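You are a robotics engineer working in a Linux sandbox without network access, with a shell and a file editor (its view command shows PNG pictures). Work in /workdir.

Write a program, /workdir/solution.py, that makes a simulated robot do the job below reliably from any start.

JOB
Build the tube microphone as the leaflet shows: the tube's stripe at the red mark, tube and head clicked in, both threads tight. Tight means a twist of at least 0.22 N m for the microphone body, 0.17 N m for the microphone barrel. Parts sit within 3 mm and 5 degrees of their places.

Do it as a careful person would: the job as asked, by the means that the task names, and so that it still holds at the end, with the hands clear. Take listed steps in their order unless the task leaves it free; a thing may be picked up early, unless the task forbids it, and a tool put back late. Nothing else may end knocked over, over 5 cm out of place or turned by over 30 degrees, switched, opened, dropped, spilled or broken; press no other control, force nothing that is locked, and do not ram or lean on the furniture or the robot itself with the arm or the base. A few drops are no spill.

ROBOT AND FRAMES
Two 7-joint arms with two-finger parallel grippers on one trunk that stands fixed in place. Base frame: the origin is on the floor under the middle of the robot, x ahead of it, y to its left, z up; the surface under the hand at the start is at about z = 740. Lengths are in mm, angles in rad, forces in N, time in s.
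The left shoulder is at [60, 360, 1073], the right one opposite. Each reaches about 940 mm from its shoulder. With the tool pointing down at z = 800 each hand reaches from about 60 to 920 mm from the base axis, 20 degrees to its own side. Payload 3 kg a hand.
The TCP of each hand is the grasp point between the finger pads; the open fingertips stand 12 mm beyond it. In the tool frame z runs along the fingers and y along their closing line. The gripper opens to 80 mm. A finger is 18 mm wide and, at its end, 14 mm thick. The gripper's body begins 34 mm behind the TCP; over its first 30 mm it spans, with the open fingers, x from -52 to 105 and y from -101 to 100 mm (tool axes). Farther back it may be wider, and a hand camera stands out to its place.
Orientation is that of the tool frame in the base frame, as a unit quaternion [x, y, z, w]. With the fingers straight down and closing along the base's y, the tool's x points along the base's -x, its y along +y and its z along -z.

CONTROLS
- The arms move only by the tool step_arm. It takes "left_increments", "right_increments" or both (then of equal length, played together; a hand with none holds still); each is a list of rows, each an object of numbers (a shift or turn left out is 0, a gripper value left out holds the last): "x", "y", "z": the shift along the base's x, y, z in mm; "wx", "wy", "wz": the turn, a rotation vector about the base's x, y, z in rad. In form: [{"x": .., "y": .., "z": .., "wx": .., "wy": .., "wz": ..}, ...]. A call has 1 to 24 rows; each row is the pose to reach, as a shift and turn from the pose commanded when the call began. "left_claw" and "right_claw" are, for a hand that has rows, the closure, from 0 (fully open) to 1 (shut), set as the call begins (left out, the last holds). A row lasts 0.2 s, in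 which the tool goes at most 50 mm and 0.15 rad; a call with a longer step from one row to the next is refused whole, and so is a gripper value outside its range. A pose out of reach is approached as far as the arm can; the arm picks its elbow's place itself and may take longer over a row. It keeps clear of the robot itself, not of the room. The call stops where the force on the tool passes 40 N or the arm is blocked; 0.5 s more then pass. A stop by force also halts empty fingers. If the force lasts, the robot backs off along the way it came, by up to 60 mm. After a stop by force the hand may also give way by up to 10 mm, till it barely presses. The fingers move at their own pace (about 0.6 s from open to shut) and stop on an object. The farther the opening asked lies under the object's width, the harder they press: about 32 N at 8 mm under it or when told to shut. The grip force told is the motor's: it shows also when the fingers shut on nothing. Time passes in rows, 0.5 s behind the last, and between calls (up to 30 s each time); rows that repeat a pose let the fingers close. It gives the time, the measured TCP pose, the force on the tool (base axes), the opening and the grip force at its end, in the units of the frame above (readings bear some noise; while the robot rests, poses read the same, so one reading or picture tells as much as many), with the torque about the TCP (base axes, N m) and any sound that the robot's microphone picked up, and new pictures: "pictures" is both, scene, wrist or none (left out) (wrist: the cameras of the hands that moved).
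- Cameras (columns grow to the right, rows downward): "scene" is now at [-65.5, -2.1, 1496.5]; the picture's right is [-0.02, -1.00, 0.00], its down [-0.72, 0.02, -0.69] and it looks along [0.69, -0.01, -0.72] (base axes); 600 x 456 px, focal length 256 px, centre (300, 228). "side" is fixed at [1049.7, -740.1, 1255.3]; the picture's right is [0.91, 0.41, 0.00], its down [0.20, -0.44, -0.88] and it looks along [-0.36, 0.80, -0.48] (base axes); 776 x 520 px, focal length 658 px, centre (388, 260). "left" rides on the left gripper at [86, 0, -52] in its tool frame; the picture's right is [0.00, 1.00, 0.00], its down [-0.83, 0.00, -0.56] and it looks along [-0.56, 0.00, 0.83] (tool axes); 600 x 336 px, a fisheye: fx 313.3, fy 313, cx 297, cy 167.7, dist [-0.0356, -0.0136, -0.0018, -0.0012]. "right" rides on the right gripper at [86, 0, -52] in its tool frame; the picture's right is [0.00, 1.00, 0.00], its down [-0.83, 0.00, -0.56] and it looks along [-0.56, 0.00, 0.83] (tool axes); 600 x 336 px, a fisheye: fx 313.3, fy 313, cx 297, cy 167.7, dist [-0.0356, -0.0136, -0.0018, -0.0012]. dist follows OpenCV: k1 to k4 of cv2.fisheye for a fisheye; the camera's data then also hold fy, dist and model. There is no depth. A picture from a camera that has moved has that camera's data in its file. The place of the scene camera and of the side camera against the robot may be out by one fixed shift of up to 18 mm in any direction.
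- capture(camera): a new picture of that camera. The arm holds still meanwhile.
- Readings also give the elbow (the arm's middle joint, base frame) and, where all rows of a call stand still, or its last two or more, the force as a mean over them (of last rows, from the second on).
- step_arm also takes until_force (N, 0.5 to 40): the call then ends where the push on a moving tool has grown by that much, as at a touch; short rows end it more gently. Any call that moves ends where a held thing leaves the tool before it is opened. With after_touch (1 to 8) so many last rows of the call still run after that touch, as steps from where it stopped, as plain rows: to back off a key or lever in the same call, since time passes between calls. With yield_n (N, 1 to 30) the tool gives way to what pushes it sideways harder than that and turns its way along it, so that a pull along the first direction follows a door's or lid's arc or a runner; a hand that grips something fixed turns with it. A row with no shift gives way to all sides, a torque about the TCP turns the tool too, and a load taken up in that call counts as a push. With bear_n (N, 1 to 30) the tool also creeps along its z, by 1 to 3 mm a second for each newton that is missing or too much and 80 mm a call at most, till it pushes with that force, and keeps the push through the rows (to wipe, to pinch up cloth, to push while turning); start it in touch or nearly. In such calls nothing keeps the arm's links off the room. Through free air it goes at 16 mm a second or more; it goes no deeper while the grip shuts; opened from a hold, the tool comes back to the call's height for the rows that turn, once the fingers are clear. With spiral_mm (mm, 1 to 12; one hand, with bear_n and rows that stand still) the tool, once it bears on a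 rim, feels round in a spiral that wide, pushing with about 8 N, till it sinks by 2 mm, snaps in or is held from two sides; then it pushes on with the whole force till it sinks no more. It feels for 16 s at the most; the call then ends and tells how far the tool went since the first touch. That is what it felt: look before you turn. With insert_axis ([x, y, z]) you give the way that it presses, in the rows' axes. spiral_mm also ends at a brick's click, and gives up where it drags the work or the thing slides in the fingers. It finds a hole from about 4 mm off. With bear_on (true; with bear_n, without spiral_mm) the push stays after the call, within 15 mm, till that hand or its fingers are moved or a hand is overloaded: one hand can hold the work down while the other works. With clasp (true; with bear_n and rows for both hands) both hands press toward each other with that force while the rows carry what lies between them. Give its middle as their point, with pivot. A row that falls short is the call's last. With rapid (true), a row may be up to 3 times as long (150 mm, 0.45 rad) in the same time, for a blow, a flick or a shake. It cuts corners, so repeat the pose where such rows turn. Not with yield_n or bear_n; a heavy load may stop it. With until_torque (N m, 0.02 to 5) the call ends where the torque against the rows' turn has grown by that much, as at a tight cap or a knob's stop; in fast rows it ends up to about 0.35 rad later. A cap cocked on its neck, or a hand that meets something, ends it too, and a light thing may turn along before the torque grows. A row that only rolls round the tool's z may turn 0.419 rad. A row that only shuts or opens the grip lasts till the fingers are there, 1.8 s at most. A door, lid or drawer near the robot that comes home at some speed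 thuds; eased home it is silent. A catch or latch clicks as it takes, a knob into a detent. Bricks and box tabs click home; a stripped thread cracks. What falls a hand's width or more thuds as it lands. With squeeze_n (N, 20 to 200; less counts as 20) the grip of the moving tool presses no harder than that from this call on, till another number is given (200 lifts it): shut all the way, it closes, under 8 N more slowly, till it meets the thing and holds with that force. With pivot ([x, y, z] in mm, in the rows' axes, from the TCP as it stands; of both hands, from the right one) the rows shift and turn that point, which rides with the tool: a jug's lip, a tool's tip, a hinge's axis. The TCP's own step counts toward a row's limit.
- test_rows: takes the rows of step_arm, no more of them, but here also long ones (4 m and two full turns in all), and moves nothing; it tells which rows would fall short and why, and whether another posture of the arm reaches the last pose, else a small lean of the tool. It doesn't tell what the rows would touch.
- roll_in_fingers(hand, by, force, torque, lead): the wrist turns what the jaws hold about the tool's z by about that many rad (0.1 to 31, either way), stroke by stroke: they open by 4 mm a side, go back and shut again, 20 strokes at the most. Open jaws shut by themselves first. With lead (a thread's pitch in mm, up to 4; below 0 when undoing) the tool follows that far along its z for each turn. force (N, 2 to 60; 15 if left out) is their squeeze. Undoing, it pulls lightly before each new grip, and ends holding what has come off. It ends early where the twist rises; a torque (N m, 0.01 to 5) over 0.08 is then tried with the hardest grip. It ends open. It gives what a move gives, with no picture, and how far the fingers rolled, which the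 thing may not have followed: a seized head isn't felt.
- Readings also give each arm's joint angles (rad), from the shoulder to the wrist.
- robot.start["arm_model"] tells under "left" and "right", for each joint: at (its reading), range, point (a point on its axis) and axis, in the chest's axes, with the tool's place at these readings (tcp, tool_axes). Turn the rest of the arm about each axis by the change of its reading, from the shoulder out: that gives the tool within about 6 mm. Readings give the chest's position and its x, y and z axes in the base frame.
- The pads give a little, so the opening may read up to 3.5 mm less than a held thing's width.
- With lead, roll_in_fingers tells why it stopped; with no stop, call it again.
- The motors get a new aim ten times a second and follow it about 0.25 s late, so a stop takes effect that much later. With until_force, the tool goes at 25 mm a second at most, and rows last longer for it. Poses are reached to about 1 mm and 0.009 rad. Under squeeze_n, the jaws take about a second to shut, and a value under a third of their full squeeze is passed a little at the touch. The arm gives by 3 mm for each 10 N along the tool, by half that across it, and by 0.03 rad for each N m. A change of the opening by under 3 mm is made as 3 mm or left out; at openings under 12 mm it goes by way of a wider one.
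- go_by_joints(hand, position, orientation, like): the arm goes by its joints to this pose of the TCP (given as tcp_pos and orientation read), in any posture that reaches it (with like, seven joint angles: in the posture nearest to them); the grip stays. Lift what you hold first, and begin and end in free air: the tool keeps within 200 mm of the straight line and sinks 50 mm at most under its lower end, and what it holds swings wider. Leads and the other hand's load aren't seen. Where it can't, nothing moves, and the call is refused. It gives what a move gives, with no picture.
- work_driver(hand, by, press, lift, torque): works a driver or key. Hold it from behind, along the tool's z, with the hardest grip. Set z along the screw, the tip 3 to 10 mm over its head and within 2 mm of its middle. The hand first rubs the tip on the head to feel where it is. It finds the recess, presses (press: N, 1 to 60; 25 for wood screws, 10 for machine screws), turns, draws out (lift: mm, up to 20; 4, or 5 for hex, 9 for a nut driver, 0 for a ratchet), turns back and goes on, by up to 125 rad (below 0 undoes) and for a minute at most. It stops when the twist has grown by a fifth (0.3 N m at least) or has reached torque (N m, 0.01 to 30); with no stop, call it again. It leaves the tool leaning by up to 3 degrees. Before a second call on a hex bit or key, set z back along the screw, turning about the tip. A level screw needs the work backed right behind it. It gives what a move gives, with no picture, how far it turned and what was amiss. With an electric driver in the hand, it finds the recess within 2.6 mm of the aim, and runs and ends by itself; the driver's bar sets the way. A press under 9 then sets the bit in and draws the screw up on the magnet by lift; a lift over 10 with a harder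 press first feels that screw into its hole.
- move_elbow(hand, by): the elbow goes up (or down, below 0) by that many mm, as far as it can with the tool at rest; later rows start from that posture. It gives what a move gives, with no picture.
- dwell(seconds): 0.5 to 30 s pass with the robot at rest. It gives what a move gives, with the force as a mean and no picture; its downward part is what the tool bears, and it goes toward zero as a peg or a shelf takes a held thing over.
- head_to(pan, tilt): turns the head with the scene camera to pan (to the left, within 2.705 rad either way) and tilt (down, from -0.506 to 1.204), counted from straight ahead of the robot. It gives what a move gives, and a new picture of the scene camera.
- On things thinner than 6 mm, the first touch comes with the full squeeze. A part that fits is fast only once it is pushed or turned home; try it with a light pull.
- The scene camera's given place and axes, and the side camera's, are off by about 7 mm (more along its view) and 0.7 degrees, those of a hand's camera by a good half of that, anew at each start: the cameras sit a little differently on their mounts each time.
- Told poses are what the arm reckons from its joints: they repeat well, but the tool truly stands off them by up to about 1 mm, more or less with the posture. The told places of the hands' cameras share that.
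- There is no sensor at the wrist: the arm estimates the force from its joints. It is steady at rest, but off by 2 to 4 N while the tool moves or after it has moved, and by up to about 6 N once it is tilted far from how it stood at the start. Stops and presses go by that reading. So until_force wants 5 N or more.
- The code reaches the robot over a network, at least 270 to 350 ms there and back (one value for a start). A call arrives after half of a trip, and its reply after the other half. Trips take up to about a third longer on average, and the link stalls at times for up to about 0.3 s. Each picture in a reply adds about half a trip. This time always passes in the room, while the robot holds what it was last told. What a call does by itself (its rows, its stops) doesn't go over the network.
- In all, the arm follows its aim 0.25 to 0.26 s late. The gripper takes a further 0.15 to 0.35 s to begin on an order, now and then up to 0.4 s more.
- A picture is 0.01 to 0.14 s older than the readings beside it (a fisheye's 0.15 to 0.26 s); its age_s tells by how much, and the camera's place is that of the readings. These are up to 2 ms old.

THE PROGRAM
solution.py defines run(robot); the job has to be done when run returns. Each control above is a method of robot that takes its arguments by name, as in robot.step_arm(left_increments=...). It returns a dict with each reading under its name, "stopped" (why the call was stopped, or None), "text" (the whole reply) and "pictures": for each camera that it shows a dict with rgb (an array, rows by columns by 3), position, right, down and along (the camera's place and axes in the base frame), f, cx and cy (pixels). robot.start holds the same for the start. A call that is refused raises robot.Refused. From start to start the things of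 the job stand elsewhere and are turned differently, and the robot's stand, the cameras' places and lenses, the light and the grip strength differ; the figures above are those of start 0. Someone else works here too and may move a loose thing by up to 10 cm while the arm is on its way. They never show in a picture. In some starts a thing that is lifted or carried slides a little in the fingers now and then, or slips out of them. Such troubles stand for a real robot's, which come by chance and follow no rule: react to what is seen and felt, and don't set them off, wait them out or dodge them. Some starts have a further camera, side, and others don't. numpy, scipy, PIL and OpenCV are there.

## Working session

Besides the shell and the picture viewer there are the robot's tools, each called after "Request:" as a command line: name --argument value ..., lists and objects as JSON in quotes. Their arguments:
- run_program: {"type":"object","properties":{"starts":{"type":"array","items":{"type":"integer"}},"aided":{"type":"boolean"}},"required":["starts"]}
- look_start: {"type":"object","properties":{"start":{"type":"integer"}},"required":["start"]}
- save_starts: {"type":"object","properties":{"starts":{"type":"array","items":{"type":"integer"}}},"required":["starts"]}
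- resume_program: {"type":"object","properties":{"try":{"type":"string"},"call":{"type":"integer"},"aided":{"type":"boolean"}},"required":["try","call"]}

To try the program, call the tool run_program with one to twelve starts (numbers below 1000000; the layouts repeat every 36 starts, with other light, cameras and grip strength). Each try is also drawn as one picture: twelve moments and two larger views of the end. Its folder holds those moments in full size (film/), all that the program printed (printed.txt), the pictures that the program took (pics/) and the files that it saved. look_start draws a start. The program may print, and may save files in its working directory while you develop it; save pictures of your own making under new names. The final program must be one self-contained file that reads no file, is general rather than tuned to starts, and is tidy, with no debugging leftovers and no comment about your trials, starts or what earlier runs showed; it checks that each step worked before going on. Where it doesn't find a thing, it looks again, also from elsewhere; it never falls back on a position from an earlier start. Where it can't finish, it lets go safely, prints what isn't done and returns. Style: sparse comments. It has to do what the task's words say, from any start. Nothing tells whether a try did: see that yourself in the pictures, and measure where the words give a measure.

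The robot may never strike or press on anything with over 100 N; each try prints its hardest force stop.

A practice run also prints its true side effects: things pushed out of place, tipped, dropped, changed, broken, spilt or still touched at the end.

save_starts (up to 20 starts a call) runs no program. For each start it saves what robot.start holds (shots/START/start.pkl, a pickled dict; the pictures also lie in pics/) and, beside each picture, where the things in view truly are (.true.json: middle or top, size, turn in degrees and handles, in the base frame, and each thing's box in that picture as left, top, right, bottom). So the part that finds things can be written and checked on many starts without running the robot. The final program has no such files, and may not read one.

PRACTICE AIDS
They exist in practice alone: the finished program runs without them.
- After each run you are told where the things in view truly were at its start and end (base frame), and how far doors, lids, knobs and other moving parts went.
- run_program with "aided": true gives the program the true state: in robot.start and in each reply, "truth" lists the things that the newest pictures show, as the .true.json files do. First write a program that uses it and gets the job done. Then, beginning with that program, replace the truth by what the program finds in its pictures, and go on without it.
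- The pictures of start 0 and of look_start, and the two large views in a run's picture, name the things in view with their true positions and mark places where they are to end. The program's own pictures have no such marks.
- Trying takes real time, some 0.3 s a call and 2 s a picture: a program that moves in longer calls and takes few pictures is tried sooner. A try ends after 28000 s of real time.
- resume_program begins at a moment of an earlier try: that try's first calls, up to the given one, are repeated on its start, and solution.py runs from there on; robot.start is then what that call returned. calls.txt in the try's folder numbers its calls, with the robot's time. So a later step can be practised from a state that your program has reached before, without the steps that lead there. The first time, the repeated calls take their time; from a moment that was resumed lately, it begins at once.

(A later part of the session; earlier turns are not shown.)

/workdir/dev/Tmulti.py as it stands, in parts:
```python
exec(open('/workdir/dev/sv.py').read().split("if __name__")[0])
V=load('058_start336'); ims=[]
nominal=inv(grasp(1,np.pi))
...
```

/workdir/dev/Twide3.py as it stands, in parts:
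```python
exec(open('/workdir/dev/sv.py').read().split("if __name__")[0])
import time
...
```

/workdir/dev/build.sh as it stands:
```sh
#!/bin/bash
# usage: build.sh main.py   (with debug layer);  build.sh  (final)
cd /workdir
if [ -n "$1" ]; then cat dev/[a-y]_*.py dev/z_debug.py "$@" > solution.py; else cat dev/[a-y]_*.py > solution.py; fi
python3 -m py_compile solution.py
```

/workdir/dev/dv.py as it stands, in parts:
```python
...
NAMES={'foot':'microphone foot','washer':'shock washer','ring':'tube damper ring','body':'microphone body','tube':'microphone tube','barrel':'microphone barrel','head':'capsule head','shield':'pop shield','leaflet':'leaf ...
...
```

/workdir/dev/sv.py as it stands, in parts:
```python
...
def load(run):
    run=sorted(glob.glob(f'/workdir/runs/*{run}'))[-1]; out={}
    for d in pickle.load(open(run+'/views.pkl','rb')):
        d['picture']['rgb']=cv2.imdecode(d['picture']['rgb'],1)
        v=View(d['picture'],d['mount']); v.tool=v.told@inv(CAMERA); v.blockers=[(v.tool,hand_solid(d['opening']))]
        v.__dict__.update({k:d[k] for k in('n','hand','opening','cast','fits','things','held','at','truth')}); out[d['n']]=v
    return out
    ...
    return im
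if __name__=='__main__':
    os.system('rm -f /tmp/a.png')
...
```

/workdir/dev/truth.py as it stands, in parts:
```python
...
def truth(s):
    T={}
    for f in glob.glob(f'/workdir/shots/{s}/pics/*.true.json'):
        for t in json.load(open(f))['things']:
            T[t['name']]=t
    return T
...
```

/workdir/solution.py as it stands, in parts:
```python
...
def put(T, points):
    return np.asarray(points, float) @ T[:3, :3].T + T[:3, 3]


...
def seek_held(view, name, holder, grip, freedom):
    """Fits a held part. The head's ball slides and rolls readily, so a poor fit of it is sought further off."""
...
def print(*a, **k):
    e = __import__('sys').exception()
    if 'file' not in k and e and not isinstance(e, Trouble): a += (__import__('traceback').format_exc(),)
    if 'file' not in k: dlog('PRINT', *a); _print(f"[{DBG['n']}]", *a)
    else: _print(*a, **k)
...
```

```bash
cd /workdir/dev; sed -n 135,245p g_rig.py; awk -F'[][]' '$2>=178 && $2<=183' ../runs/059_start352/log.txt | cut -c1-260;  awk -F'[][]' '$2>=224 && $2<=229' ../runs/059_start352/log.txt | cut -c1-260; awk -F'[][]' '$2>=270 && $2<=278' ../runs/059_start352/log.txt | cut -c1-260
```

```text
    @staticmethod
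    def best_lift(arm, q, Q, room):
        rise = arm.frames(Q)[:, 7, 2, 3] - arm.tool(q)[2, 3]
        least = np.min([room(Q + share * (q - Q)) for share in (0, 0.25, 0.5, 0.75)], axis=0)
        good = (rise > 15) & (arm.ease(Q) > 0.03) & (least > min(room(q)[0] - 2, 3))
        return Q[good][np.argmax(np.minimum(room(Q[good]), 22) + 0.2 * rise[good])] if good.any() else None

    def route(self, hand, goal):
        """Postures that lead to the goal clear of everything, as low as may be."""
        arm = self.arms[hand]
        room = lambda Q: self.clearance(hand, Q, self.opening(hand), self.held.get(hand), TABLE + 30)
        free = lambda a, b: room(line(a, b, 0.03)).min() > min(room([a, b]).min() - 2, 15)
        ups, downs = (self.lifts(hand, end, room) for end in (self.joints(hand), goal))
        pairs = sorted(np.ndindex(len(ups), len(downs)), key=lambda pair: sum(pair) + max(pair))
        stops = next((ups[:i + 1] + downs[j::-1] for i, j in pairs
                      if room([ups[i], downs[j]]).min() > 8 and free(ups[i], downs[j])), None)
        for _ in range(200 if stops is None else 0):
            via = np.clip((ups[-1] + downs[-1]) / 2 + self.random.normal(0, 0.5, 7), arm.low + 0.1, arm.high - 0.1)
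            if room(via)[0] > 20 and free(ups[-1], via) and free(via, downs[-1]):
                stops = [*ups, via, *downs[::-1]]
                break
        if stops is None:
            raise Trouble(f"there is no clear way for the {hand} arm")
        for k in range(len(stops) - 2, 0, -1):
            if between(*np.diff([arm.tool(q)[:3, 3] for q in stops[k - 1:k + 2]], axis=0) + 1e-6) < 0.1 and free(*stops[k - 1:k + 2:2]):
                del stops[k]
        return stops[1:]

    def slack(self, hand):
        return self.reading[f"{hand}_finger_force"] < 0.5

    def check_grip(self):
        for hand in self.held:
            if self.slack(hand) or self.opening(hand) < self.widths[hand] - 4:
                raise Trouble(f"the {self.held.pop(hand)[0]} has slipped out of the fingers")

    def hop(self, hand, q, splits=2):
        T = self.arms[hand].tool(q)
        try:
            stopped = self.call("go_by_joints", hand=hand, position=T[:3, 3].tolist(), like=q.tolist(),
                                orientation=Rotation.from_matrix(T[:3, :3]).as_quat().tolist())["stopped"]
        except Refusal:
            if not splits:
                return self.glide(hand, T)
            self.hop(hand, (self.joints(hand) + q) / 2, splits - 1)
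            return self.hop(hand, q, splits - 1)
        self.at[hand] = self.told(hand)
        self.check_grip()
        if splits and LET_SLIP in str(stopped):
            self.hop(hand, q, splits - 1)
        elif stopped:
            raise Trouble(stopped)

    def swing(self, hand, goal):
        """Moves the joints evenly to a posture."""
        hops = int(np.ceil((abs(goal - self.joints(hand)) / ([0.9] * 6 + [2.5]) - 0.01).max()))
        for q in np.linspace(self.joints(hand), goal, hops + 1)[1:]:
            self.hop(hand, q)

    def travel(self, hand, goal):
        for stop in self.route(hand, goal):
            self.swing(hand, stop)

    def go(self, hand, paths, costs=0.0, **options):
        """Travels to the beginning of the best of these paths, and tells which it is."""
        scores, postures = self.plan(hand, paths, self.opening(hand), self.held.get(hand), **options)
        best = np.argmax(scores - costs)
        if scores[best] == -np.inf:
            raise Trouble(f"the {hand} arm can't get there")
        self.travel(hand, postures[best])
        return best

    def step(self, hand, goal, speed=120, rest=0, **options):
        """One straight move of the tool. Tells why it was stopped, if it was."""
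        for _ in range(3):
            here = self.at[hand]
            way = np.r_[goal[:3, 3] - here[:3, 3], rotvec(goal[:3, :3] @ here[:3, :3].T)]
            count = max(np.linalg.norm(way[:3]) / (0.2 * speed), np.linalg.norm(way[3:]) / 0.12, 1)
            count = min(int(np.ceil(count)), 24 - rest)
            rows = [dict(zip(("x", "y", "z", "wx", "wy", "wz"), (way * min(1, (k + 1) / count)).tolist()))
                    for k in range(count + rest)]
            stopped = self.call("step_arm", **{f"{hand}_increments": rows}, **options)["stopped"]
            self.at[hand] = self.told(hand) if stopped or "bear_n" in options else goal
            self.check_grip()
            if LET_SLIP not in str(stopped):
                break
        return stopped

    def glide(self, hand, goal, speed=120):
        """Moves the tool in a straight line through free air."""
        for _ in range(3):
            stopped = self.step(hand, goal, speed)
            if stopped:
                raise Trouble(stopped)
            if gap(self.told(hand), goal) < 3:
                return
            self.at[hand] = self.told(hand)
        raise Trouble(f"the {hand} arm fell short")

    def jaws(self, hand, opening, squeeze=200):
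        claw = {f"{hand}_claw": float(np.clip(1 - opening / 80, 0, 1))}
        for _ in range(4 if abs(self.opening(hand) - opening) > 1 else 0):  # a stop by force undoes the order
            if not self.step(hand, self.at[hand], rest=2, squeeze_n=squeeze, **claw):
                break

    def park(self, hand):
        side = self.arms[hand].side
        spot = shift(400, 520 * side, 1130)
        if gap(self.at[hand], spot) > 20:
            self.go(hand, [[spot @ spin(Z, side * yaw) @ DOWN] for yaw in (0.4, -1.2, -2.4)])
[178] t432 step_arm right [ -0.  -0. -25.   0.   0.   0.] {'until_force': 12} -> [535.1  89.  753.8] F [-1.1  1.6  1.8] M [-0.21 -0.22 -0.04] w 54.9 0.1 
[179] t434 step_arm right [0. 0. 0. 0. 0. 0.] {'right_claw': 0.58} -> [535.1  89.  754.2] F [-1.   1.7  1.5] M [-0.2  -0.21 -0.06] w 28.3 14.0  stopped in row 2 (right hand): the held thing left the tool; 
[180] t436 step_arm right [-1.21  0.32 -0.24  0.   -0.   -0.  ] {'right_claw': 0.58} -> [533.7  88.8 754.3] F [-0.5  1.6  1.6] M [-0.13 -0.13 -0.09] w 32.5 2.7 
[181] t438 step_arm right [ 0.  0. 25.  0.  0.  0.] {} -> [533.5  89.1 779.1] F [-1.4  0.3 -1.1] M [-0.05 -0.19 -0.17] w 33.6 0.0 
[181] PRINT Trouble with the ring: the ring has slipped out of the fingers.
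[182] t439 step_arm right [ 0.  0. 50.  0.  0.  0.] {} -> [533.9  89.  829.4] F [-1.6  0.6 -0.3] M [-0.2   0.07 -0.1 ] w 33.6 0.1 
[183] t441 go_by_joints right  {} -> [534.2  89.1 879.7] F [-1.6  2.  -0.4] M [-0.22 -0.15 -0.15] w 33.6 0.2 
[224] t511 step_arm right [ -0.  -0. -25.   0.   0.   0.] {'until_force': 12} -> [532.6  88.8 753.6] F [-0.6 -0.4  2.2] M [-0.01  0.01 -0.04] w 55.6 0.0 
[225] t513 step_arm right [0. 0. 0. 0. 0. 0.] {'right_claw': 0.58} -> [532.9  88.5 754. ] F [-0.8  0.8  1. ] M [-0.09 -0.02 -0.1 ] w 28.3 15.4  stopped in row 2 (right hand): the held thing left the tool; 
[226] t515 step_arm right [-0.06  0.71  0.03 -0.   -0.   -0.  ] {'right_claw': 0.58} -> [533.2  88.6 754.4] F [-1.2  0.8  0.6] M [-0.17  0.   -0.08] w 34.6 4.8 
[227] t517 step_arm right [ 0.  0. 25.  0.  0.  0.] {} -> [532.5  89.3 779.2] F [-1.6  1.   0.1] M [-0.11 -0.06 -0.15] w 28.3 15.3  stopped in row 3 (right hand): the held thing left the tool; 
[227] PRINT Trouble with the ring: the ring has slipped out of the fingers.
[228] t518 step_arm right [ 0.01 -0.1  50.    0.    0.    0.  ] {} -> [532.3  89.  829.4] F [-0.6  1.7 -0.9] M [-0.3   0.14 -0.01] w 33.6 0.1 
[229] t520 go_by_joints right  {} -> [532.5  88.8 879.6] F [-0.4  1.4 -0.3] M [-0.24  0.15 -0.04] w 33.6 0.1 
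[270] t595 step_arm left [ -0.  -0. -25.   0.   0.   0.] {'until_force': 12} -> [533.1  91.2 753.7] F [ 0.7  1.1 -0.8] M [-0.35  0.16 -0.09] w 54.6 0.0 
[271] t597 step_arm left [0. 0. 0. 0. 0. 0.] {'left_claw': 0.58} -> [533.   91.1 754.1] F [ 0.7  1.2 -0.9] M [-0.37  0.16 -0.09] w 28.3 14.8  stopped in row 2 (left hand): the held thing left the tool; 
[272] t599 step_arm left [-0.42 -0.75 -0.42 -0.    0.   -0.  ] {'left_claw': 0.58} -> [533.   90.  753.2] F [ 1.   1.3 -0.9] M [-0.31  0.16 -0.17] w 34.6 4.2 
[273] t600 step_arm left [ 0.  0. 25.  0.  0.  0.] {} -> [532.8  90.2 778.8] F [ 0.5  1.5 -1.1] M [-0.16 -0.07 -0.03] w 34.3 3.5 
[274] t602 go_by_joints left  {} -> [532.6  90.8 829.4] F [-0.3  0.2  0.4] M [-0.1  -0.07 -0.12] w 34.3 3.9 
[275] t604 go_by_joints left  {} -> [580.3 -51.8 876.9] F [0.7 0.2 0.2] M [-0.08  0.19 -0.14] w 34.3 3.5 
[276] t605 go_by_joints left  {} -> [ 667.5  -80.7 1023.2] F [ 0.4  1.2 -0.6] M [-0.15  0.03 -0.05] w 34.3 4.1 
[277] t607 go_by_joints left  {} -> [667.7 -81.3 923.8] F [-0.5  1.5  0.6] M [-0.06 -0.1  -0.1 ] w 34.3 3.2 
[278] t607 capture left  {} -> [667.7 -81.3 923.8] F [-0.5  1.5  0.6] M [-0.06 -0.1  -0.1 ] w 34.3 3.2 
[278]    fit ring seek_held 0.43 at [664.59 -80.51 908.55] moved [-2.18  0.01  0.38] [-0.  0.  0.]
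[278]    check_load left ring at [-0. -0. 14.] z [-0. -0. -1.] TRUE ring [667.0, -82.0, 916.0] yaw -88.0 tilt 0 z [910.0, 922.0]
[278]    fit group <lambda> 0.53 at [640.41 -66.44 739.78] moved [-0.6  -1.17 -0.22] [ 0.   -0.    0.16]
[278]    sight_work [640.41 -66.44 739.78] hd 153 tilt 0 TRUE foot [642.0, -67.0, 762.0] yaw 153.0 tilt 0 z [740.0, 785.0]
```

```bash
cd /workdir; cat > dev/Tseek.py <<'E'
exec(open('/workdir/dev/sv.py').read().split("if __name__")[0])
MID={'head':-11,'tube':22,'barrel':52,'washer':7,'body':24,'shield':110,'ring':6}
for run,ns in (('059_start352',(457,459,461)),('057_start303',(198,)),('058_start336',(299,313,340))):
    V=load(run)
    for n in ns:
        v=V[n]; name,grip=v.held[v.hand]; t=v.truth[NAMES[name]]
        T,s=seek_held(v,name,v.at[v.hand],grip,(3,0.2,3,1e-4,1e-4,1e-4))
        print(run,n,name,round(s,2),(put(T,MID[name]*Z)-t['centre']).round(1))
E
python3 dev/Tseek.py; dev/build.sh; wc -l solution.py; grep -n "#" solution.py | cut -c1-190
```

```text
059_start352 457 shield 0.4 [-1.   0.6 -0.2]
059_start352 459 shield 0.58 [-1.6  0.9 -0.5]
059_start352 461 shield 0.46 [-0.5  0.6  0.1]
057_start303 198 body 0.78 [-0.5 -0.9 -0.7]
058_start336 299 head 0.81 [ 0.6 -0.9 -1. ]
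058_start336 313 head 0.7 [0.4 2.7 0.7]
058_start336 340 head 0.63 [1.9 2.5 1.8]
2039 solution.py
28:SETBACKS = (Trouble, LookupError, ValueError)  # the last two come of pictures that show nothing to fit to
35:# ---------------------------------------------------------------- geometry
100:# ---------------------------------------------------------------- solids
101:# Each gives its distance to points, and its outline from an eye as points with tangents.
262:# ---------------------------------------------------------------- pictures
438:# ---------------------------------------------------------------- the parts
439:# Each has z along its axis as built.
478:# Rise, roll and tilt where a part lies unevenly.
489:# The ways a thing can rest on the table, the usual one first.
507:# ---------------------------------------------------------------- finding things by their colours
509:# Middle and spread of brightness, redness and blueness, as logarithms against the lit mat.
559:    ys = span[span < -20] if name == "leaflet" else span  # the leaflet hides what is behind it
628:        match = self.match(T) * (self.name != "head" or T[2, 2] < 0.5)  # else its stem would be in the table
629:        return T, np.sqrt(match * share * (share if len(self.views) == 1 else match))  # close up, edges tell more
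638:        if self.name == "foot":  # only the edges of its small fittings tell one end from the other
640:        if self.name == "shield":  # the hoop tells nothing of which way the stem lies
646:# ---------------------------------------------------------------- the cameras' mounts
676:# ---------------------------------------------------------------- the arms
681:STRETCH = 0.55  # the elbow is straight a little under this angle
683:# Balls (link, x, y, z, radius) that cover the right arm with room to spare; the left one is its mirror image.
793:# ---------------------------------------------------------------- planning and moving
797:LET_SLIP = "left the tool"  # a move also ends with these words when the part has only stirred in the fingers
812:        self.held = {}  # hand: (part, its pose in the tool frame)
814:        self.caution = 1.0  # share of the usual berth that the arms keep
815:        self.random, self.whim = np.random.default_rng(0), 0.0  # whim makes a second try differ from the first
920:            if higher is None:  # near a singular posture, a straight lift swings the whole arm
1028:        for _ in range(4 if abs(self.opening(hand) - opening) > 1 else 0):  # a stop by force undoes the order
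1039:# ---------------------------------------------------------------- keeping track of the things
1190:        if name == "barrel":  # its two ends look much alike
1196:# ---------------------------------------------------------------- taking and passing parts
1198:# Height of the grasp point on a part, and the width there: from its top end, and from its side.
1206:HELD = (2, 2, 2, 1e-4, 0.05, 1e-4)  # a part's freedom in the fingers, as the other hand's camera sees it
1207:# How parts may shift in the fingers: they slide down, and the head's ball also rolls.
1210:END_FOR_END = shift(z=88) @ spin(X, np.pi)  # lays the barrel's mouth on its shoulder
1287:    makeshift = False  # whether the held part has to be set down and taken anew
1373:        if share > 0.35 and name != "ring":  # the ring is squeezed out of its shape
1410:                    for force in (6, 18):  # a part that hangs askew touches early, and is pressed flat
1542:# ---------------------------------------------------------------- choosing where to build
1544:# What each part sits on, where, and how far above that it enters.
1565:# The heavy foot slips unless it is dragged along the fingers' closing line: lengthwise, or sideways, which swivels it.
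1572:LIFT = 3  # keeps the foot's edge from digging in
1605:        else:  # of no use, but nearer is a step on the way
1666:        self.caution = 0.3  # less than the course was planned with
1695:# ---------------------------------------------------------------- building
1697:# How far above its seat a part may stand once it has entered, before it is pushed or screwed home.
1700:# Where the fingertips can press on a part: its top, and their opening.
1702:RING_DROP = 30  # pinched, the ring is oval and would jam on the glass; let go this high, it slides down by itself
1836:        for turns, squeeze in ((2.5, 25), (2.5, 25), (1, 32), (1, 200), (1, 25)):  # a harder grip shakes the reading
1930:        if name == "barrel" and not self.snapped:  # the tube was heard to come out
1935:        if self.stands_at(name, view) > (ENTERED[name] if entered else 4.5):  # driven home twice, touch outweighs sight
1940:            self.snapped = False  # from here on the sounds are the head's
```

Request:
run_program --starts '[355,356,357,358,359,360,361,362,363,364,365,366]'

```text
start 355: the program ran to its end; ended at 855 s after 382 calls; force stops 0; side effects: none; picture: runs/060_start355/film.png
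truly, at the start (base frame, mm): microphone foot middle [572.0, 37.0, 762.0], turned -87.0 degrees; shock washer middle [733.0, -64.0, 747.0], turned 120.0 degrees; tube damper ring middle [730.0, 276.0, 746.0], turned 52.0 degrees; pop shield middle [590.0, 432.0, 852.0], turned 90.0 degrees; microphone body middle [731.0, 119.0, 764.0], turned 159.0 degrees; microphone tube middle [600.0, 203.0, 756.0], turned 61.0 degrees; microphone barrel middle [696.0, -322.0, 766.0], turned -93.0 degrees; capsule head middle [505.0, 242.0, 765.0], turned -149.0 degrees; leaflet middle [364.0, 38.0, 873.0], turned 93.0 degrees; drum head middle [440.0, -555.0, 809.0], turned -90.0 degrees
truly, at the end (base frame, mm): microphone foot middle [572.0, 37.0, 762.0], turned -87.0 degrees; shock washer middle [570.0, 67.0, 766.0], turned 138.0 degrees; tube damper ring middle [570.0, 68.0, 844.0], turned 7.0 degrees; pop shield middle [575.0, -15.0, 871.0], turned 94.0 degrees; microphone body middle [570.0, 67.0, 797.0], turned -107.0 degrees; microphone tube middle [570.0, 67.0, 843.0], turned -106.0 degrees; microphone barrel middle [570.0, 67.0, 851.0], turned -91.0 degrees; capsule head middle [570.0, 67.0, 928.0], turned -105.0 degrees; drum head middle [440.0, -555.0, 809.0], turned -90.0 degrees
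The microphone is built.

start 356: the program ran to its end; ended at 945 s after 455 calls; force stops 0; side effects: none; picture: runs/060_start356/film.png
truly, at the start (base frame, mm): microphone foot middle [822.0, 116.0, 762.0], turned -20.0 degrees; shock washer middle [623.0, 52.0, 747.0], turned -152.0 degrees; tube damper ring middle [738.0, 233.0, 746.0], turned -93.0 degrees; pop shield middle [590.0, 332.0, 852.0], turned 90.0 degrees; microphone body middle [827.0, -134.0, 764.0], turned 40.0 degrees; microphone tube middle [435.0, 218.0, 756.0], turned 53.0 degrees; microphone barrel middle [733.0, -393.0, 766.0], turned 68.0 degrees; capsule head middle [641.0, 269.0, 765.0], turned 125.0 degrees; leaflet middle [434.0, -62.0, 873.0], turned 76.0 degrees
truly, at the end (base frame, mm): microphone foot middle [733.0, 71.0, 762.0], turned -105.0 degrees; shock washer middle [740.0, 100.0, 766.0], turned 178.0 degrees; tube damper ring middle [740.0, 100.0, 844.0], turned -118.0 degrees; pop shield middle [719.0, 21.0, 871.0], turned 75.0 degrees; microphone body middle [741.0, 100.0, 797.0], turned 50.0 degrees; microphone tube middle [741.0, 100.0, 843.0], turned 51.0 degrees; microphone barrel middle [741.0, 100.0, 851.0], turned -84.0 degrees; capsule head middle [741.0, 100.0, 928.0], turned -18.0 degrees; drum head middle [440.0, -655.0, 809.0], turned -90.0 degrees
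The microphone is built.

start 357: the program ran to its end; ended at 779 s after 344 calls; force stops 1, the hardest at 41 N; side effects: none; picture: runs/060_start357/film.png
truly, at the start (base frame, mm): microphone foot middle [590.0, 37.0, 762.0], turned 172.0 degrees; shock washer middle [754.0, 9.0, 747.0], turned -47.0 degrees; tube damper ring middle [703.0, 198.0, 746.0], turned -163.0 degrees; pop shield middle [590.0, 482.0, 852.0], turned 90.0 degrees; microphone body middle [805.0, 121.0, 764.0], turned 43.0 degrees; microphone tube middle [642.0, 166.0, 756.0], turned -33.0 degrees; microphone barrel middle [612.0, -174.0, 766.0], turned 9.0 degrees; capsule head middle [652.0, 421.0, 765.0], turned -135.0 degrees; leaflet middle [374.0, 167.0, 873.0], turned 93.0 degrees; drum head middle [440.0, -505.0, 809.0], turned -90.0 degrees
truly, at the end (base frame, mm): microphone foot middle [590.0, 36.0, 762.0], turned 172.0 degrees; shock washer middle [619.0, 32.0, 766.0], turned -70.0 degrees; tube damper ring middle [619.0, 32.0, 844.0], turned 150.0 degrees; pop shield middle [538.0, 44.0, 871.0], turned -8.0 degrees; microphone body middle [619.0, 32.0, 797.0], turned 121.0 degrees; microphone tube middle [619.0, 32.0, 843.0], turned 120.0 degrees; microphone barrel middle [619.0, 32.0, 851.0], turned -105.0 degrees; capsule head middle [620.0, 33.0, 928.0], turned 10.0 degrees; drum head middle [440.0, -505.0, 809.0], turned -90.0 degrees; drum shell middle [495.0, -790.0, 790.0], turned -90.0 degrees
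The microphone is built.

start 358: the program ran to its end; ended at 1090 s after 476 calls; force stops 1, the hardest at 40 N; side effects: none; picture: runs/060_start358/film.png
truly, at the start (base frame, mm): microphone foot middle [692.0, -119.0, 762.0], turned -18.0 degrees; shock washer middle [533.0, -235.0, 747.0], turned 26.0 degrees; tube damper ring middle [584.0, 9.0, 746.0], turned 122.0 degrees; pop shield middle [710.0, -482.0, 852.0], turned -90.0 degrees; microphone body middle [431.0, -165.0, 764.0], turned -33.0 degrees; microphone tube middle [743.0, -324.0, 756.0], turned -177.0 degrees; microphone barrel middle [582.0, 129.0, 766.0], turned 67.0 degrees; capsule head middle [594.0, -351.0, 770.0], turned -112.0 degrees
truly, at the end (base frame, mm): microphone foot middle [617.0, -121.0, 762.0], turned -17.0 degrees; shock washer middle [589.0, -113.0, 766.0], turned 113.0 degrees; tube damper ring middle [588.0, -112.0, 844.0], turned 120.0 degrees; pop shield middle [667.0, -137.0, 871.0], turned -17.0 degrees; microphone body middle [589.0, -112.0, 797.0], turned -45.0 degrees; microphone tube middle [589.0, -112.0, 843.0], turned -45.0 degrees; microphone barrel middle [589.0, -112.0, 851.0], turned 59.0 degrees; capsule head middle [589.0, -112.0, 928.0], turned 91.0 degrees; leaflet middle [541.0, 790.0, 873.0], turned 90.0 degrees
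Trouble with the washer: the washer isn't where it was.
Trouble with the washer: the foot isn't where it was.
The microphone is built.

start 359: the program ran to its end; ended at 901 s after 397 calls; force stops 0; side effects: none; picture: runs/060_start359/film.png
truly, at the start (base frame, mm): microphone foot middle [771.0, -119.0, 762.0], turned 102.0 degrees; shock washer middle [658.0, 162.0, 747.0], turned 23.0 degrees; tube damper ring middle [572.0, 256.0, 746.0], turned -87.0 degrees; pop shield middle [590.0, 482.0, 852.0], turned 90.0 degrees; microphone body middle [804.0, 154.0, 764.0], turned 98.0 degrees; microphone tube middle [843.0, 228.0, 756.0], turned -109.0 degrees; microphone barrel middle [620.0, 55.0, 766.0], turned 108.0 degrees; capsule head middle [648.0, 261.0, 765.0], turned -85.0 degrees; leaflet middle [356.0, 76.0, 873.0], turned 91.0 degrees; drum head middle [440.0, -505.0, 809.0], turned -90.0 degrees
truly, at the end (base frame, mm): microphone foot middle [660.0, -92.0, 762.0], turned 43.0 degrees; shock washer middle [638.0, -112.0, 766.0], turned -24.0 degrees; tube damper ring middle [639.0, -113.0, 844.0], turned -170.0 degrees; pop shield middle [698.0, -57.0, 871.0], turned 43.0 degrees; microphone body middle [638.0, -113.0, 797.0], turned 172.0 degrees; microphone tube middle [638.0, -113.0, 843.0], turned 172.0 degrees; microphone barrel middle [638.0, -113.0, 851.0], turned 53.0 degrees; capsule head middle [638.0, -113.0, 928.0], turned 49.0 degrees; drum head middle [440.0, -505.0, 809.0], turned -90.0 degrees; drum shell middle [495.0, -790.0, 790.0], turned -90.0 degrees
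Trouble with the ring: the ring doesn't sit in its place.
The microphone is built.

start 360: the program ran to its end; ended at 1411 s after 535 calls; force stops 0; side effects: none; picture: runs/060_start360/film.png
truly, at the start (base frame, mm): microphone foot middle [775.0, 28.0, 762.0], turned -165.0 degrees; shock washer middle [643.0, -176.0, 747.0], turned -14.0 degrees; tube damper ring middle [498.0, 58.0, 746.0], turned 52.0 degrees; pop shield middle [590.0, 332.0, 852.0], turned 90.0 degrees; microphone body middle [542.0, -238.0, 764.0], turned 93.0 degrees; microphone tube middle [656.0, 166.0, 756.0], turned -23.0 degrees; microphone barrel middle [692.0, -355.0, 766.0], turned 154.0 degrees; capsule head middle [531.0, 222.0, 760.0], turned -154.0 degrees; leaflet middle [356.0, -42.0, 873.0], turned 90.0 degrees; drum head middle [440.0, -655.0, 809.0], turned -90.0 degrees
truly, at the end (base frame, mm): microphone foot middle [673.0, -2.0, 762.0], turned -164.0 degrees; shock washer middle [702.0, 6.0, 766.0], turned -20.0 degrees; tube damper ring middle [498.0, 58.0, 746.0], turned 52.0 degrees; pop shield middle [590.0, 332.0, 852.0], turned 90.0 degrees; microphone body middle [957.0, -701.0, 766.0], turned -122.0 degrees; microphone tube middle [656.0, 166.0, 756.0], turned -23.0 degrees; microphone barrel middle [692.0, -355.0, 766.0], turned 154.0 degrees; capsule head middle [531.0, 222.0, 760.0], turned -154.0 degrees; drum head middle [440.0, -655.0, 809.0], turned -90.0 degrees
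Trouble with the body: the body has slipped out of the fingers.
Trouble with the body: no hand can take the body.
Trouble with the body: no hand can take the body.
Trouble with the body: no hand can take the body.
Trouble with the body: no hand can take the body.
Trouble with the body: no hand can take the body.
Trouble with the body: no hand can take the body.
Trouble with the body: no hand can take the body.
Stopped: the body couldn't be put in place.
Not fitted: body, tube, ring, barrel, head, shield.

start 361: the program ran to its end; ended at 886 s after 393 calls; force stops 0; side effects: none; picture: runs/060_start361/film.png
truly, at the start (base frame, mm): microphone foot middle [753.0, 8.0, 762.0], turned -158.0 degrees; shock washer middle [668.0, -393.0, 747.0], turned -153.0 degrees; tube damper ring middle [492.0, 207.0, 746.0], turned 101.0 degrees; pop shield middle [590.0, 282.0, 852.0], turned 90.0 degrees; microphone body middle [598.0, -80.0, 764.0], turned -50.0 degrees; microphone tube middle [690.0, 137.0, 756.0], turned -44.0 degrees; microphone barrel middle [687.0, -202.0, 766.0], turned 160.0 degrees; capsule head middle [759.0, 164.0, 765.0], turned -96.0 degrees; leaflet middle [368.0, -62.0, 873.0], turned 92.0 degrees; drum head middle [440.0, -705.0, 809.0], turned -90.0 degrees
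truly, at the end (base frame, mm): microphone foot middle [695.0, 25.0, 762.0], turned -175.0 degrees; shock washer middle [725.0, 28.0, 766.0], turned -118.0 degrees; tube damper ring middle [725.0, 27.0, 844.0], turned 115.0 degrees; pop shield middle [643.0, 21.0, 871.0], turned 5.0 degrees; microphone body middle [725.0, 28.0, 797.0], turned -87.0 degrees; microphone tube middle [725.0, 28.0, 843.0], turned -87.0 degrees; microphone barrel middle [725.0, 28.0, 851.0], turned -87.0 degrees; capsule head middle [726.0, 27.0, 928.0], turned -23.0 degrees; drum head middle [440.0, -705.0, 809.0], turned -90.0 degrees
The microphone is built.

start 362: the program ran to its end; ended at 891 s after 378 calls; force stops 0; side effects: none; picture: runs/060_start362/film.png
truly, at the start (base frame, mm): microphone foot middle [572.0, -107.0, 762.0], turned 92.0 degrees; shock washer middle [689.0, -113.0, 747.0], turned 138.0 degrees; tube damper ring middle [818.0, 37.0, 746.0], turned -52.0 degrees; pop shield middle [590.0, 332.0, 852.0], turned 90.0 degrees; microphone body middle [561.0, -361.0, 764.0], turned 109.0 degrees; microphone tube middle [678.0, 134.0, 756.0], turned 149.0 degrees; microphone barrel middle [679.0, -295.0, 766.0], turned 91.0 degrees; capsule head middle [692.0, 242.0, 765.0], turned -179.0 degrees; leaflet middle [368.0, -41.0, 873.0], turned 92.0 degrees; drum head middle [440.0, -655.0, 809.0], turned -90.0 degrees
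truly, at the end (base frame, mm): microphone foot middle [571.0, -108.0, 762.0], turned 91.0 degrees; shock washer middle [571.0, -138.0, 766.0], turned 138.0 degrees; tube damper ring middle [572.0, -138.0, 844.0], turned -77.0 degrees; pop shield middle [570.0, -56.0, 871.0], turned 92.0 degrees; microphone body middle [571.0, -138.0, 797.0], turned -43.0 degrees; microphone tube middle [571.0, -138.0, 843.0], turned -42.0 degrees; microphone barrel middle [571.0, -138.0, 851.0], turned 158.0 degrees; capsule head middle [573.0, -138.0, 928.0], turned 1.0 degrees; drum head middle [440.0, -655.0, 809.0], turned -90.0 degrees
Trouble with the barrel: the barrel has slipped out of the fingers.
The microphone is built.

start 363: the program ran to its end; ended at 967 s after 424 calls; force stops 0; side effects: none; picture: runs/060_start363/film.png
truly, at the start (base frame, mm): microphone foot middle [852.0, -262.0, 762.0], turned 180.0 degrees; shock washer middle [630.0, -247.0, 747.0], turned 70.0 degrees; tube damper ring middle [752.0, 222.0, 746.0], turned 68.0 degrees; pop shield middle [590.0, 332.0, 852.0], turned 90.0 degrees; microphone body middle [649.0, -13.0, 764.0], turned 39.0 degrees; microphone tube middle [589.0, 117.0, 756.0], turned 115.0 degrees; microphone barrel middle [794.0, -8.0, 766.0], turned -177.0 degrees; capsule head middle [449.0, 326.0, 765.0], turned -52.0 degrees; leaflet middle [363.0, -35.0, 873.0], turned 93.0 degrees
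truly, at the end (base frame, mm): microphone foot middle [599.0, -101.0, 762.0], turned 143.0 degrees; shock washer middle [623.0, -119.0, 766.0], turned 78.0 degrees; tube damper ring middle [623.0, -119.0, 844.0], turned 0.0 degrees; pop shield middle [558.0, -69.0, 871.0], turned 143.0 degrees; microphone body middle [623.0, -119.0, 797.0], turned 20.0 degrees; microphone tube middle [623.0, -119.0, 843.0], turned 20.0 degrees; microphone barrel middle [623.0, -119.0, 851.0], turned 50.0 degrees; capsule head middle [623.0, -119.0, 928.0], turned 80.0 degrees; drum head middle [440.0, -655.0, 809.0], turned -90.0 degrees
The microphone is built.

start 364: the program ran to its end; ended at 1510 s after 638 calls; force stops 0; side effects: none; picture: runs/060_start364/film.png
truly, at the start (base frame, mm): microphone foot middle [816.0, 110.0, 762.0], turned -10.0 degrees; shock washer middle [566.0, -84.0, 747.0], turned -119.0 degrees; tube damper ring middle [519.0, 222.0, 746.0], turned -53.0 degrees; pop shield middle [590.0, 432.0, 852.0], turned 90.0 degrees; microphone body middle [783.0, -122.0, 764.0], turned 177.0 degrees; microphone tube middle [765.0, 266.0, 756.0], turned 137.0 degrees; microphone barrel middle [625.0, 90.0, 766.0], turned -77.0 degrees; capsule head middle [508.0, 360.0, 765.0], turned 168.0 degrees; leaflet middle [365.0, 48.0, 873.0], turned 90.0 degrees
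truly, at the end (base frame, mm): microphone foot middle [712.0, 5.0, 762.0], turned -95.0 degrees; shock washer middle [715.0, 35.0, 766.0], turned -110.0 degrees; tube damper ring middle [519.0, 222.0, 746.0], turned -53.0 degrees; pop shield middle [590.0, 432.0, 852.0], turned 90.0 degrees; microphone body middle [765.0, 15.0, 783.0], turned -156.0 degrees; microphone tube middle [765.0, 266.0, 756.0], turned 137.0 degrees; microphone barrel middle [625.0, 90.0, 766.0], turned -77.0 degrees; capsule head middle [508.0, 360.0, 765.0], turned 168.0 degrees; drum head middle [440.0, -555.0, 809.0], turned -90.0 degrees
Trouble with the body: the body has slipped out of the fingers.
Trouble with the body: the body isn't where it was.
Trouble with the body: the body isn't where it was.
Trouble with the body: no hand can take the body.
Trouble with the body: the body isn't where it was.
Trouble with the body: the body isn't where it was.
Trouble with the body: the body isn't where it was.
Trouble with the body: the body isn't where it was.
Stopped: the body couldn't be put in place.
Not fitted: body, tube, ring, barrel, head, shield.

start 365: the program ran to its end; ended at 936 s after 403 calls; force stops 0; side effects: none; picture: runs/060_start365/film.png
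truly, at the start (base frame, mm): microphone foot middle [503.0, -127.0, 762.0], turned 58.0 degrees; shock washer middle [703.0, -38.0, 747.0], turned 117.0 degrees; tube damper ring middle [739.0, -149.0, 746.0], turned -127.0 degrees; pop shield middle [710.0, -382.0, 852.0], turned -90.0 degrees; microphone body middle [360.0, 101.0, 764.0], turned -11.0 degrees; microphone tube middle [552.0, -287.0, 756.0], turned 136.0 degrees; microphone barrel middle [653.0, 95.0, 766.0], turned -76.0 degrees; capsule head middle [695.0, -442.0, 765.0], turned 74.0 degrees
truly, at the end (base frame, mm): microphone foot middle [503.0, -127.0, 762.0], turned 58.0 degrees; shock washer middle [487.0, -152.0, 766.0], turned 160.0 degrees; tube damper ring middle [486.0, -152.0, 844.0], turned -143.0 degrees; pop shield middle [531.0, -83.0, 871.0], turned -121.0 degrees; microphone body middle [487.0, -152.0, 797.0], turned 164.0 degrees; microphone tube middle [487.0, -152.0, 843.0], turned 164.0 degrees; microphone barrel middle [487.0, -152.0, 851.0], turned -154.0 degrees; capsule head middle [487.0, -152.0, 928.0], turned 8.0 degrees
Trouble with the barrel: the barrel isn't where it was.
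The microphone is built.

start 366: the program ran to its end; ended at 943 s after 415 calls; force stops 0; side effects: none; picture: runs/060_start366/film.png
truly, at the start (base frame, mm): microphone foot middle [646.0, 101.0, 762.0], turned 89.0 degrees; shock washer middle [494.0, 227.0, 747.0], turned -143.0 degrees; tube damper ring middle [589.0, -140.0, 746.0], turned 165.0 degrees; pop shield middle [710.0, -382.0, 852.0], turned -90.0 degrees; microphone body middle [440.0, -57.0, 764.0], turned -83.0 degrees; microphone tube middle [705.0, -91.0, 756.0], turned -123.0 degrees; microphone barrel middle [445.0, 112.0, 766.0], turned 99.0 degrees; capsule head middle [506.0, -150.0, 765.0], turned -169.0 degrees; leaflet middle [913.0, 36.0, 873.0], turned -96.0 degrees
truly, at the end (base frame, mm): microphone foot middle [644.0, 100.0, 762.0], turned 88.0 degrees; shock washer middle [643.0, 70.0, 766.0], turned -161.0 degrees; tube damper ring middle [643.0, 70.0, 844.0], turned -166.0 degrees; pop shield middle [646.0, 152.0, 871.0], turned -93.0 degrees; microphone body middle [643.0, 70.0, 797.0], turned 119.0 degrees; microphone tube middle [643.0, 70.0, 843.0], turned 118.0 degrees; microphone barrel middle [643.0, 70.0, 851.0], turned 73.0 degrees; capsule head middle [644.0, 70.0, 928.0], turned 133.0 degrees
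Trouble with the head: the head has slipped out of the fingers.
The microphone is built.
```

View /workdir/runs/060_start360/film.png

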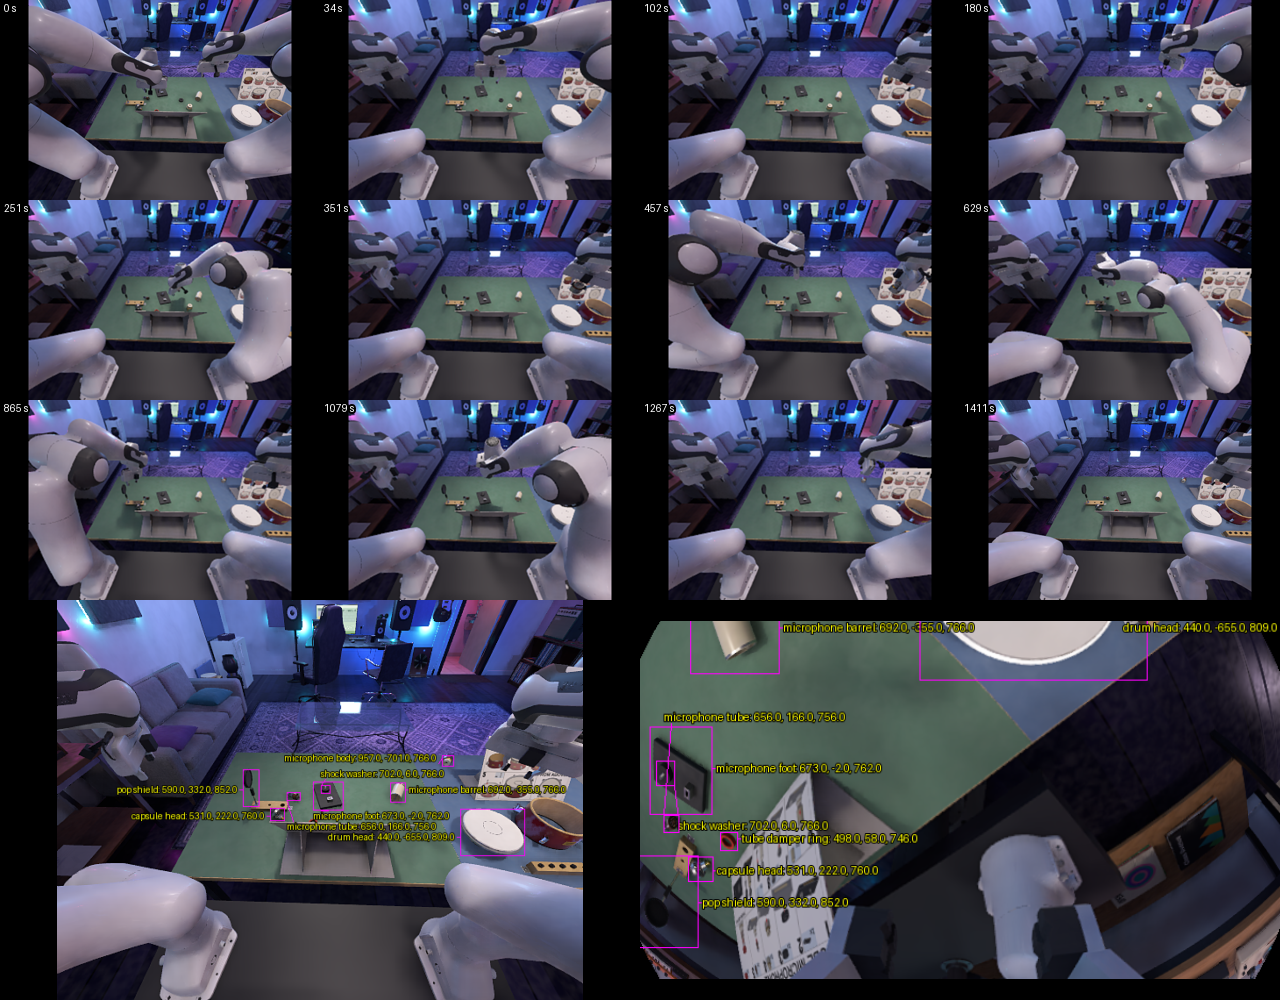

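View /workdir/runs/060_start364/film.png

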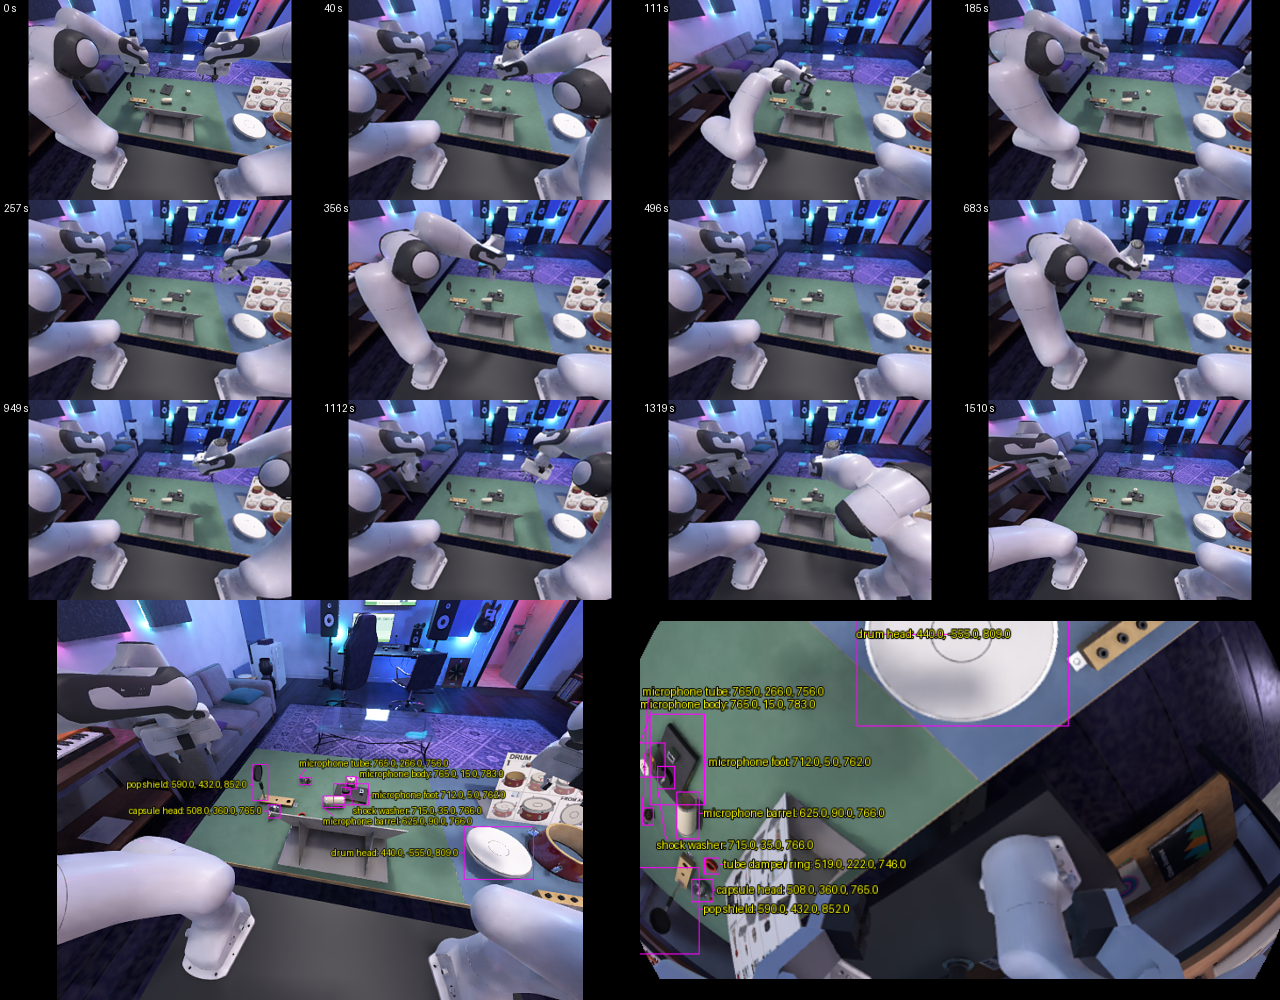

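```bash
cd /workdir; cp solution.py dev/solution_final060.py; head -c 1500 runs/060_start360/calls.txt; grep -n -i "thud\|left the tool" runs/060_start36[0246]/calls.txt | cut -c1-300; ls runs/060_start360
```

```text
1 1.7 s step_arm
2 3.1 s step_arm
3 5.3 s go_by_joints
4 7.9 s go_by_joints
5 8.2 s capture
6 10.9 s go_by_joints
7 12.8 s go_by_joints
8 13.1 s capture
9 16.5 s go_by_joints
10 19.6 s go_by_joints
11 19.9 s capture
12 22.8 s go_by_joints
13 23.1 s capture
14 26.4 s go_by_joints
15 29.0 s go_by_joints
16 30.7 s go_by_joints
17 31.1 s capture
18 33.8 s go_by_joints
19 34.2 s capture
20 37.5 s go_by_joints
21 40.7 s go_by_joints
22 41.0 s capture
23 43.9 s go_by_joints
24 44.3 s capture
25 76.3 s go_by_joints
26 78.9 s go_by_joints
27 82.5 s go_by_joints
28 85.3 s go_by_joints
29 85.6 s capture
30 88.2 s go_by_joints
31 88.5 s capture
32 91.2 s go_by_joints
33 91.6 s capture
34 94.8 s go_by_joints
35 97.9 s go_by_joints
36 98.2 s capture
37 101.7 s go_by_joints
38 104.6 s go_by_joints
39 107.8 s go_by_joints
40 108.1 s capture
41 110.5 s go_by_joints
42 110.9 s capture
43 113.5 s go_by_joints
44 113.9 s capture
45 117.1 s go_by_joints
46 120.1 s go_by_joints
47 120.5 s capture
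48 153.2 s go_by_joints
49 155.8 s go_by_joints
50 157.6 s go_by_joints
51 159.7 s go_by_joints
52 160.1 s capture
53 170.4 s go_by_joints
54 173.0 s go_by_joints
55 175.7 s go_by_joints
56 177.9 s step_arm
57 180.3 s go_by_joints
58 182.5 s go_by_joints
59 182.9 s capture
60 184.4 s step_arm
61 185.6 s step_arm
62 185.9 s capture
63 187.5 s step_arm
64 188.5 s step_arm
65 189.5 s step_arm
66 191.3 s step_arm
67 193.2 s step_arm
68 194.2 s step_arm
69 195.6 s step_arm
70 197.0 s step_arm
71 198.4 s step_acalls.txt
film
film.png
pics
printed.txt
solution.py
```

```bash
cd /workdir; grep -l "slipped" runs/*/printed.txt | while read f; do d=$(dirname $f); echo "$(basename $d): $(grep -o "the [a-z]* has slipped" $f | awk '{print $2}' | tr '\n' ' ') | $(grep -c Trouble $f) troubles | $(grep -E "built|Not fitted" $f | tail -1 | cut -c1-60)"; done; ls runs | wc -l
```

```text
020_start110: head  | 4 troubles | [439] The microphone is built.
020_start111: foot  | 2 troubles | [434] The microphone is built.
020_start112: body  | 8 troubles | [332] Not fitted: body, tube, ring, barrel, head, shield.
022_start148: tube  | 5 troubles | [485] The microphone is built.
022_start152: ring  | 7 troubles | [573] The microphone is built.
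032_start153: foot  | 1 troubles | 
033_start153: foot foot  | 0 troubles | 
034_start153: foot  | 0 troubles | 
038_start192: body head head  | 3 troubles | [527] The microphone is built.
038_start204: washer  | 9 troubles | [510] Not fitted: ring, barrel, head, shield.
038_start206: head  | 1 troubles | [479] The microphone is built.
040_start220: head head head head  | 4 troubles | [693] The microphone is built.
040_start225: body  | 2 troubles | [461] The microphone is built.
040_start246: body  | 5 troubles | [748] The microphone is built.
041_start259: head shield  | 11 troubles | [748] Not fitted: shield.
043_start284: tube  | 2 troubles | [513] The microphone is built.
043_start285: body  | 8 troubles | [373] Not fitted: body, tube, ring, barrel, head, shield.
044_start285: body  | 2 troubles | 
046_start291: body ring head  | 6 troubles | [749] The microphone is built.
046_start293: barrel  | 1 troubles | [403] The microphone is built.
046_start294: head shield  | 6 troubles | [577] The microphone is built.
046_start298: ring  | 2 troubles | [433] The microphone is built.
046_start299: ring  | 2 troubles | [423] The microphone is built.
055_start313: body  | 2 troubles | [435] The microphone is built.
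057_start303: body  | 1 troubles | [527] The microphone is built.
057_start327: body  | 2 troubles | [483] The microphone is built.
057_start329: tube barrel  | 2 troubles | [470] The microphone is built.
057_start5: barrel  | 1 troubles | [413] The microphone is built.
059_start351: body  | 1 troubles | [411] The microphone is built.
059_start352: ring ring  | 5 troubles | [559] The microphone is built.
060_start360: body  | 8 troubles | Not fitted: body, tube, ring, barrel, head, shield.
060_start362: barrel  | 1 troubles | The microphone is built.
060_start364: body  | 8 troubles | Not fitted: body, tube, ring, barrel, head, shield.
060_start366: head  | 1 troubles | The microphone is built.
200
```

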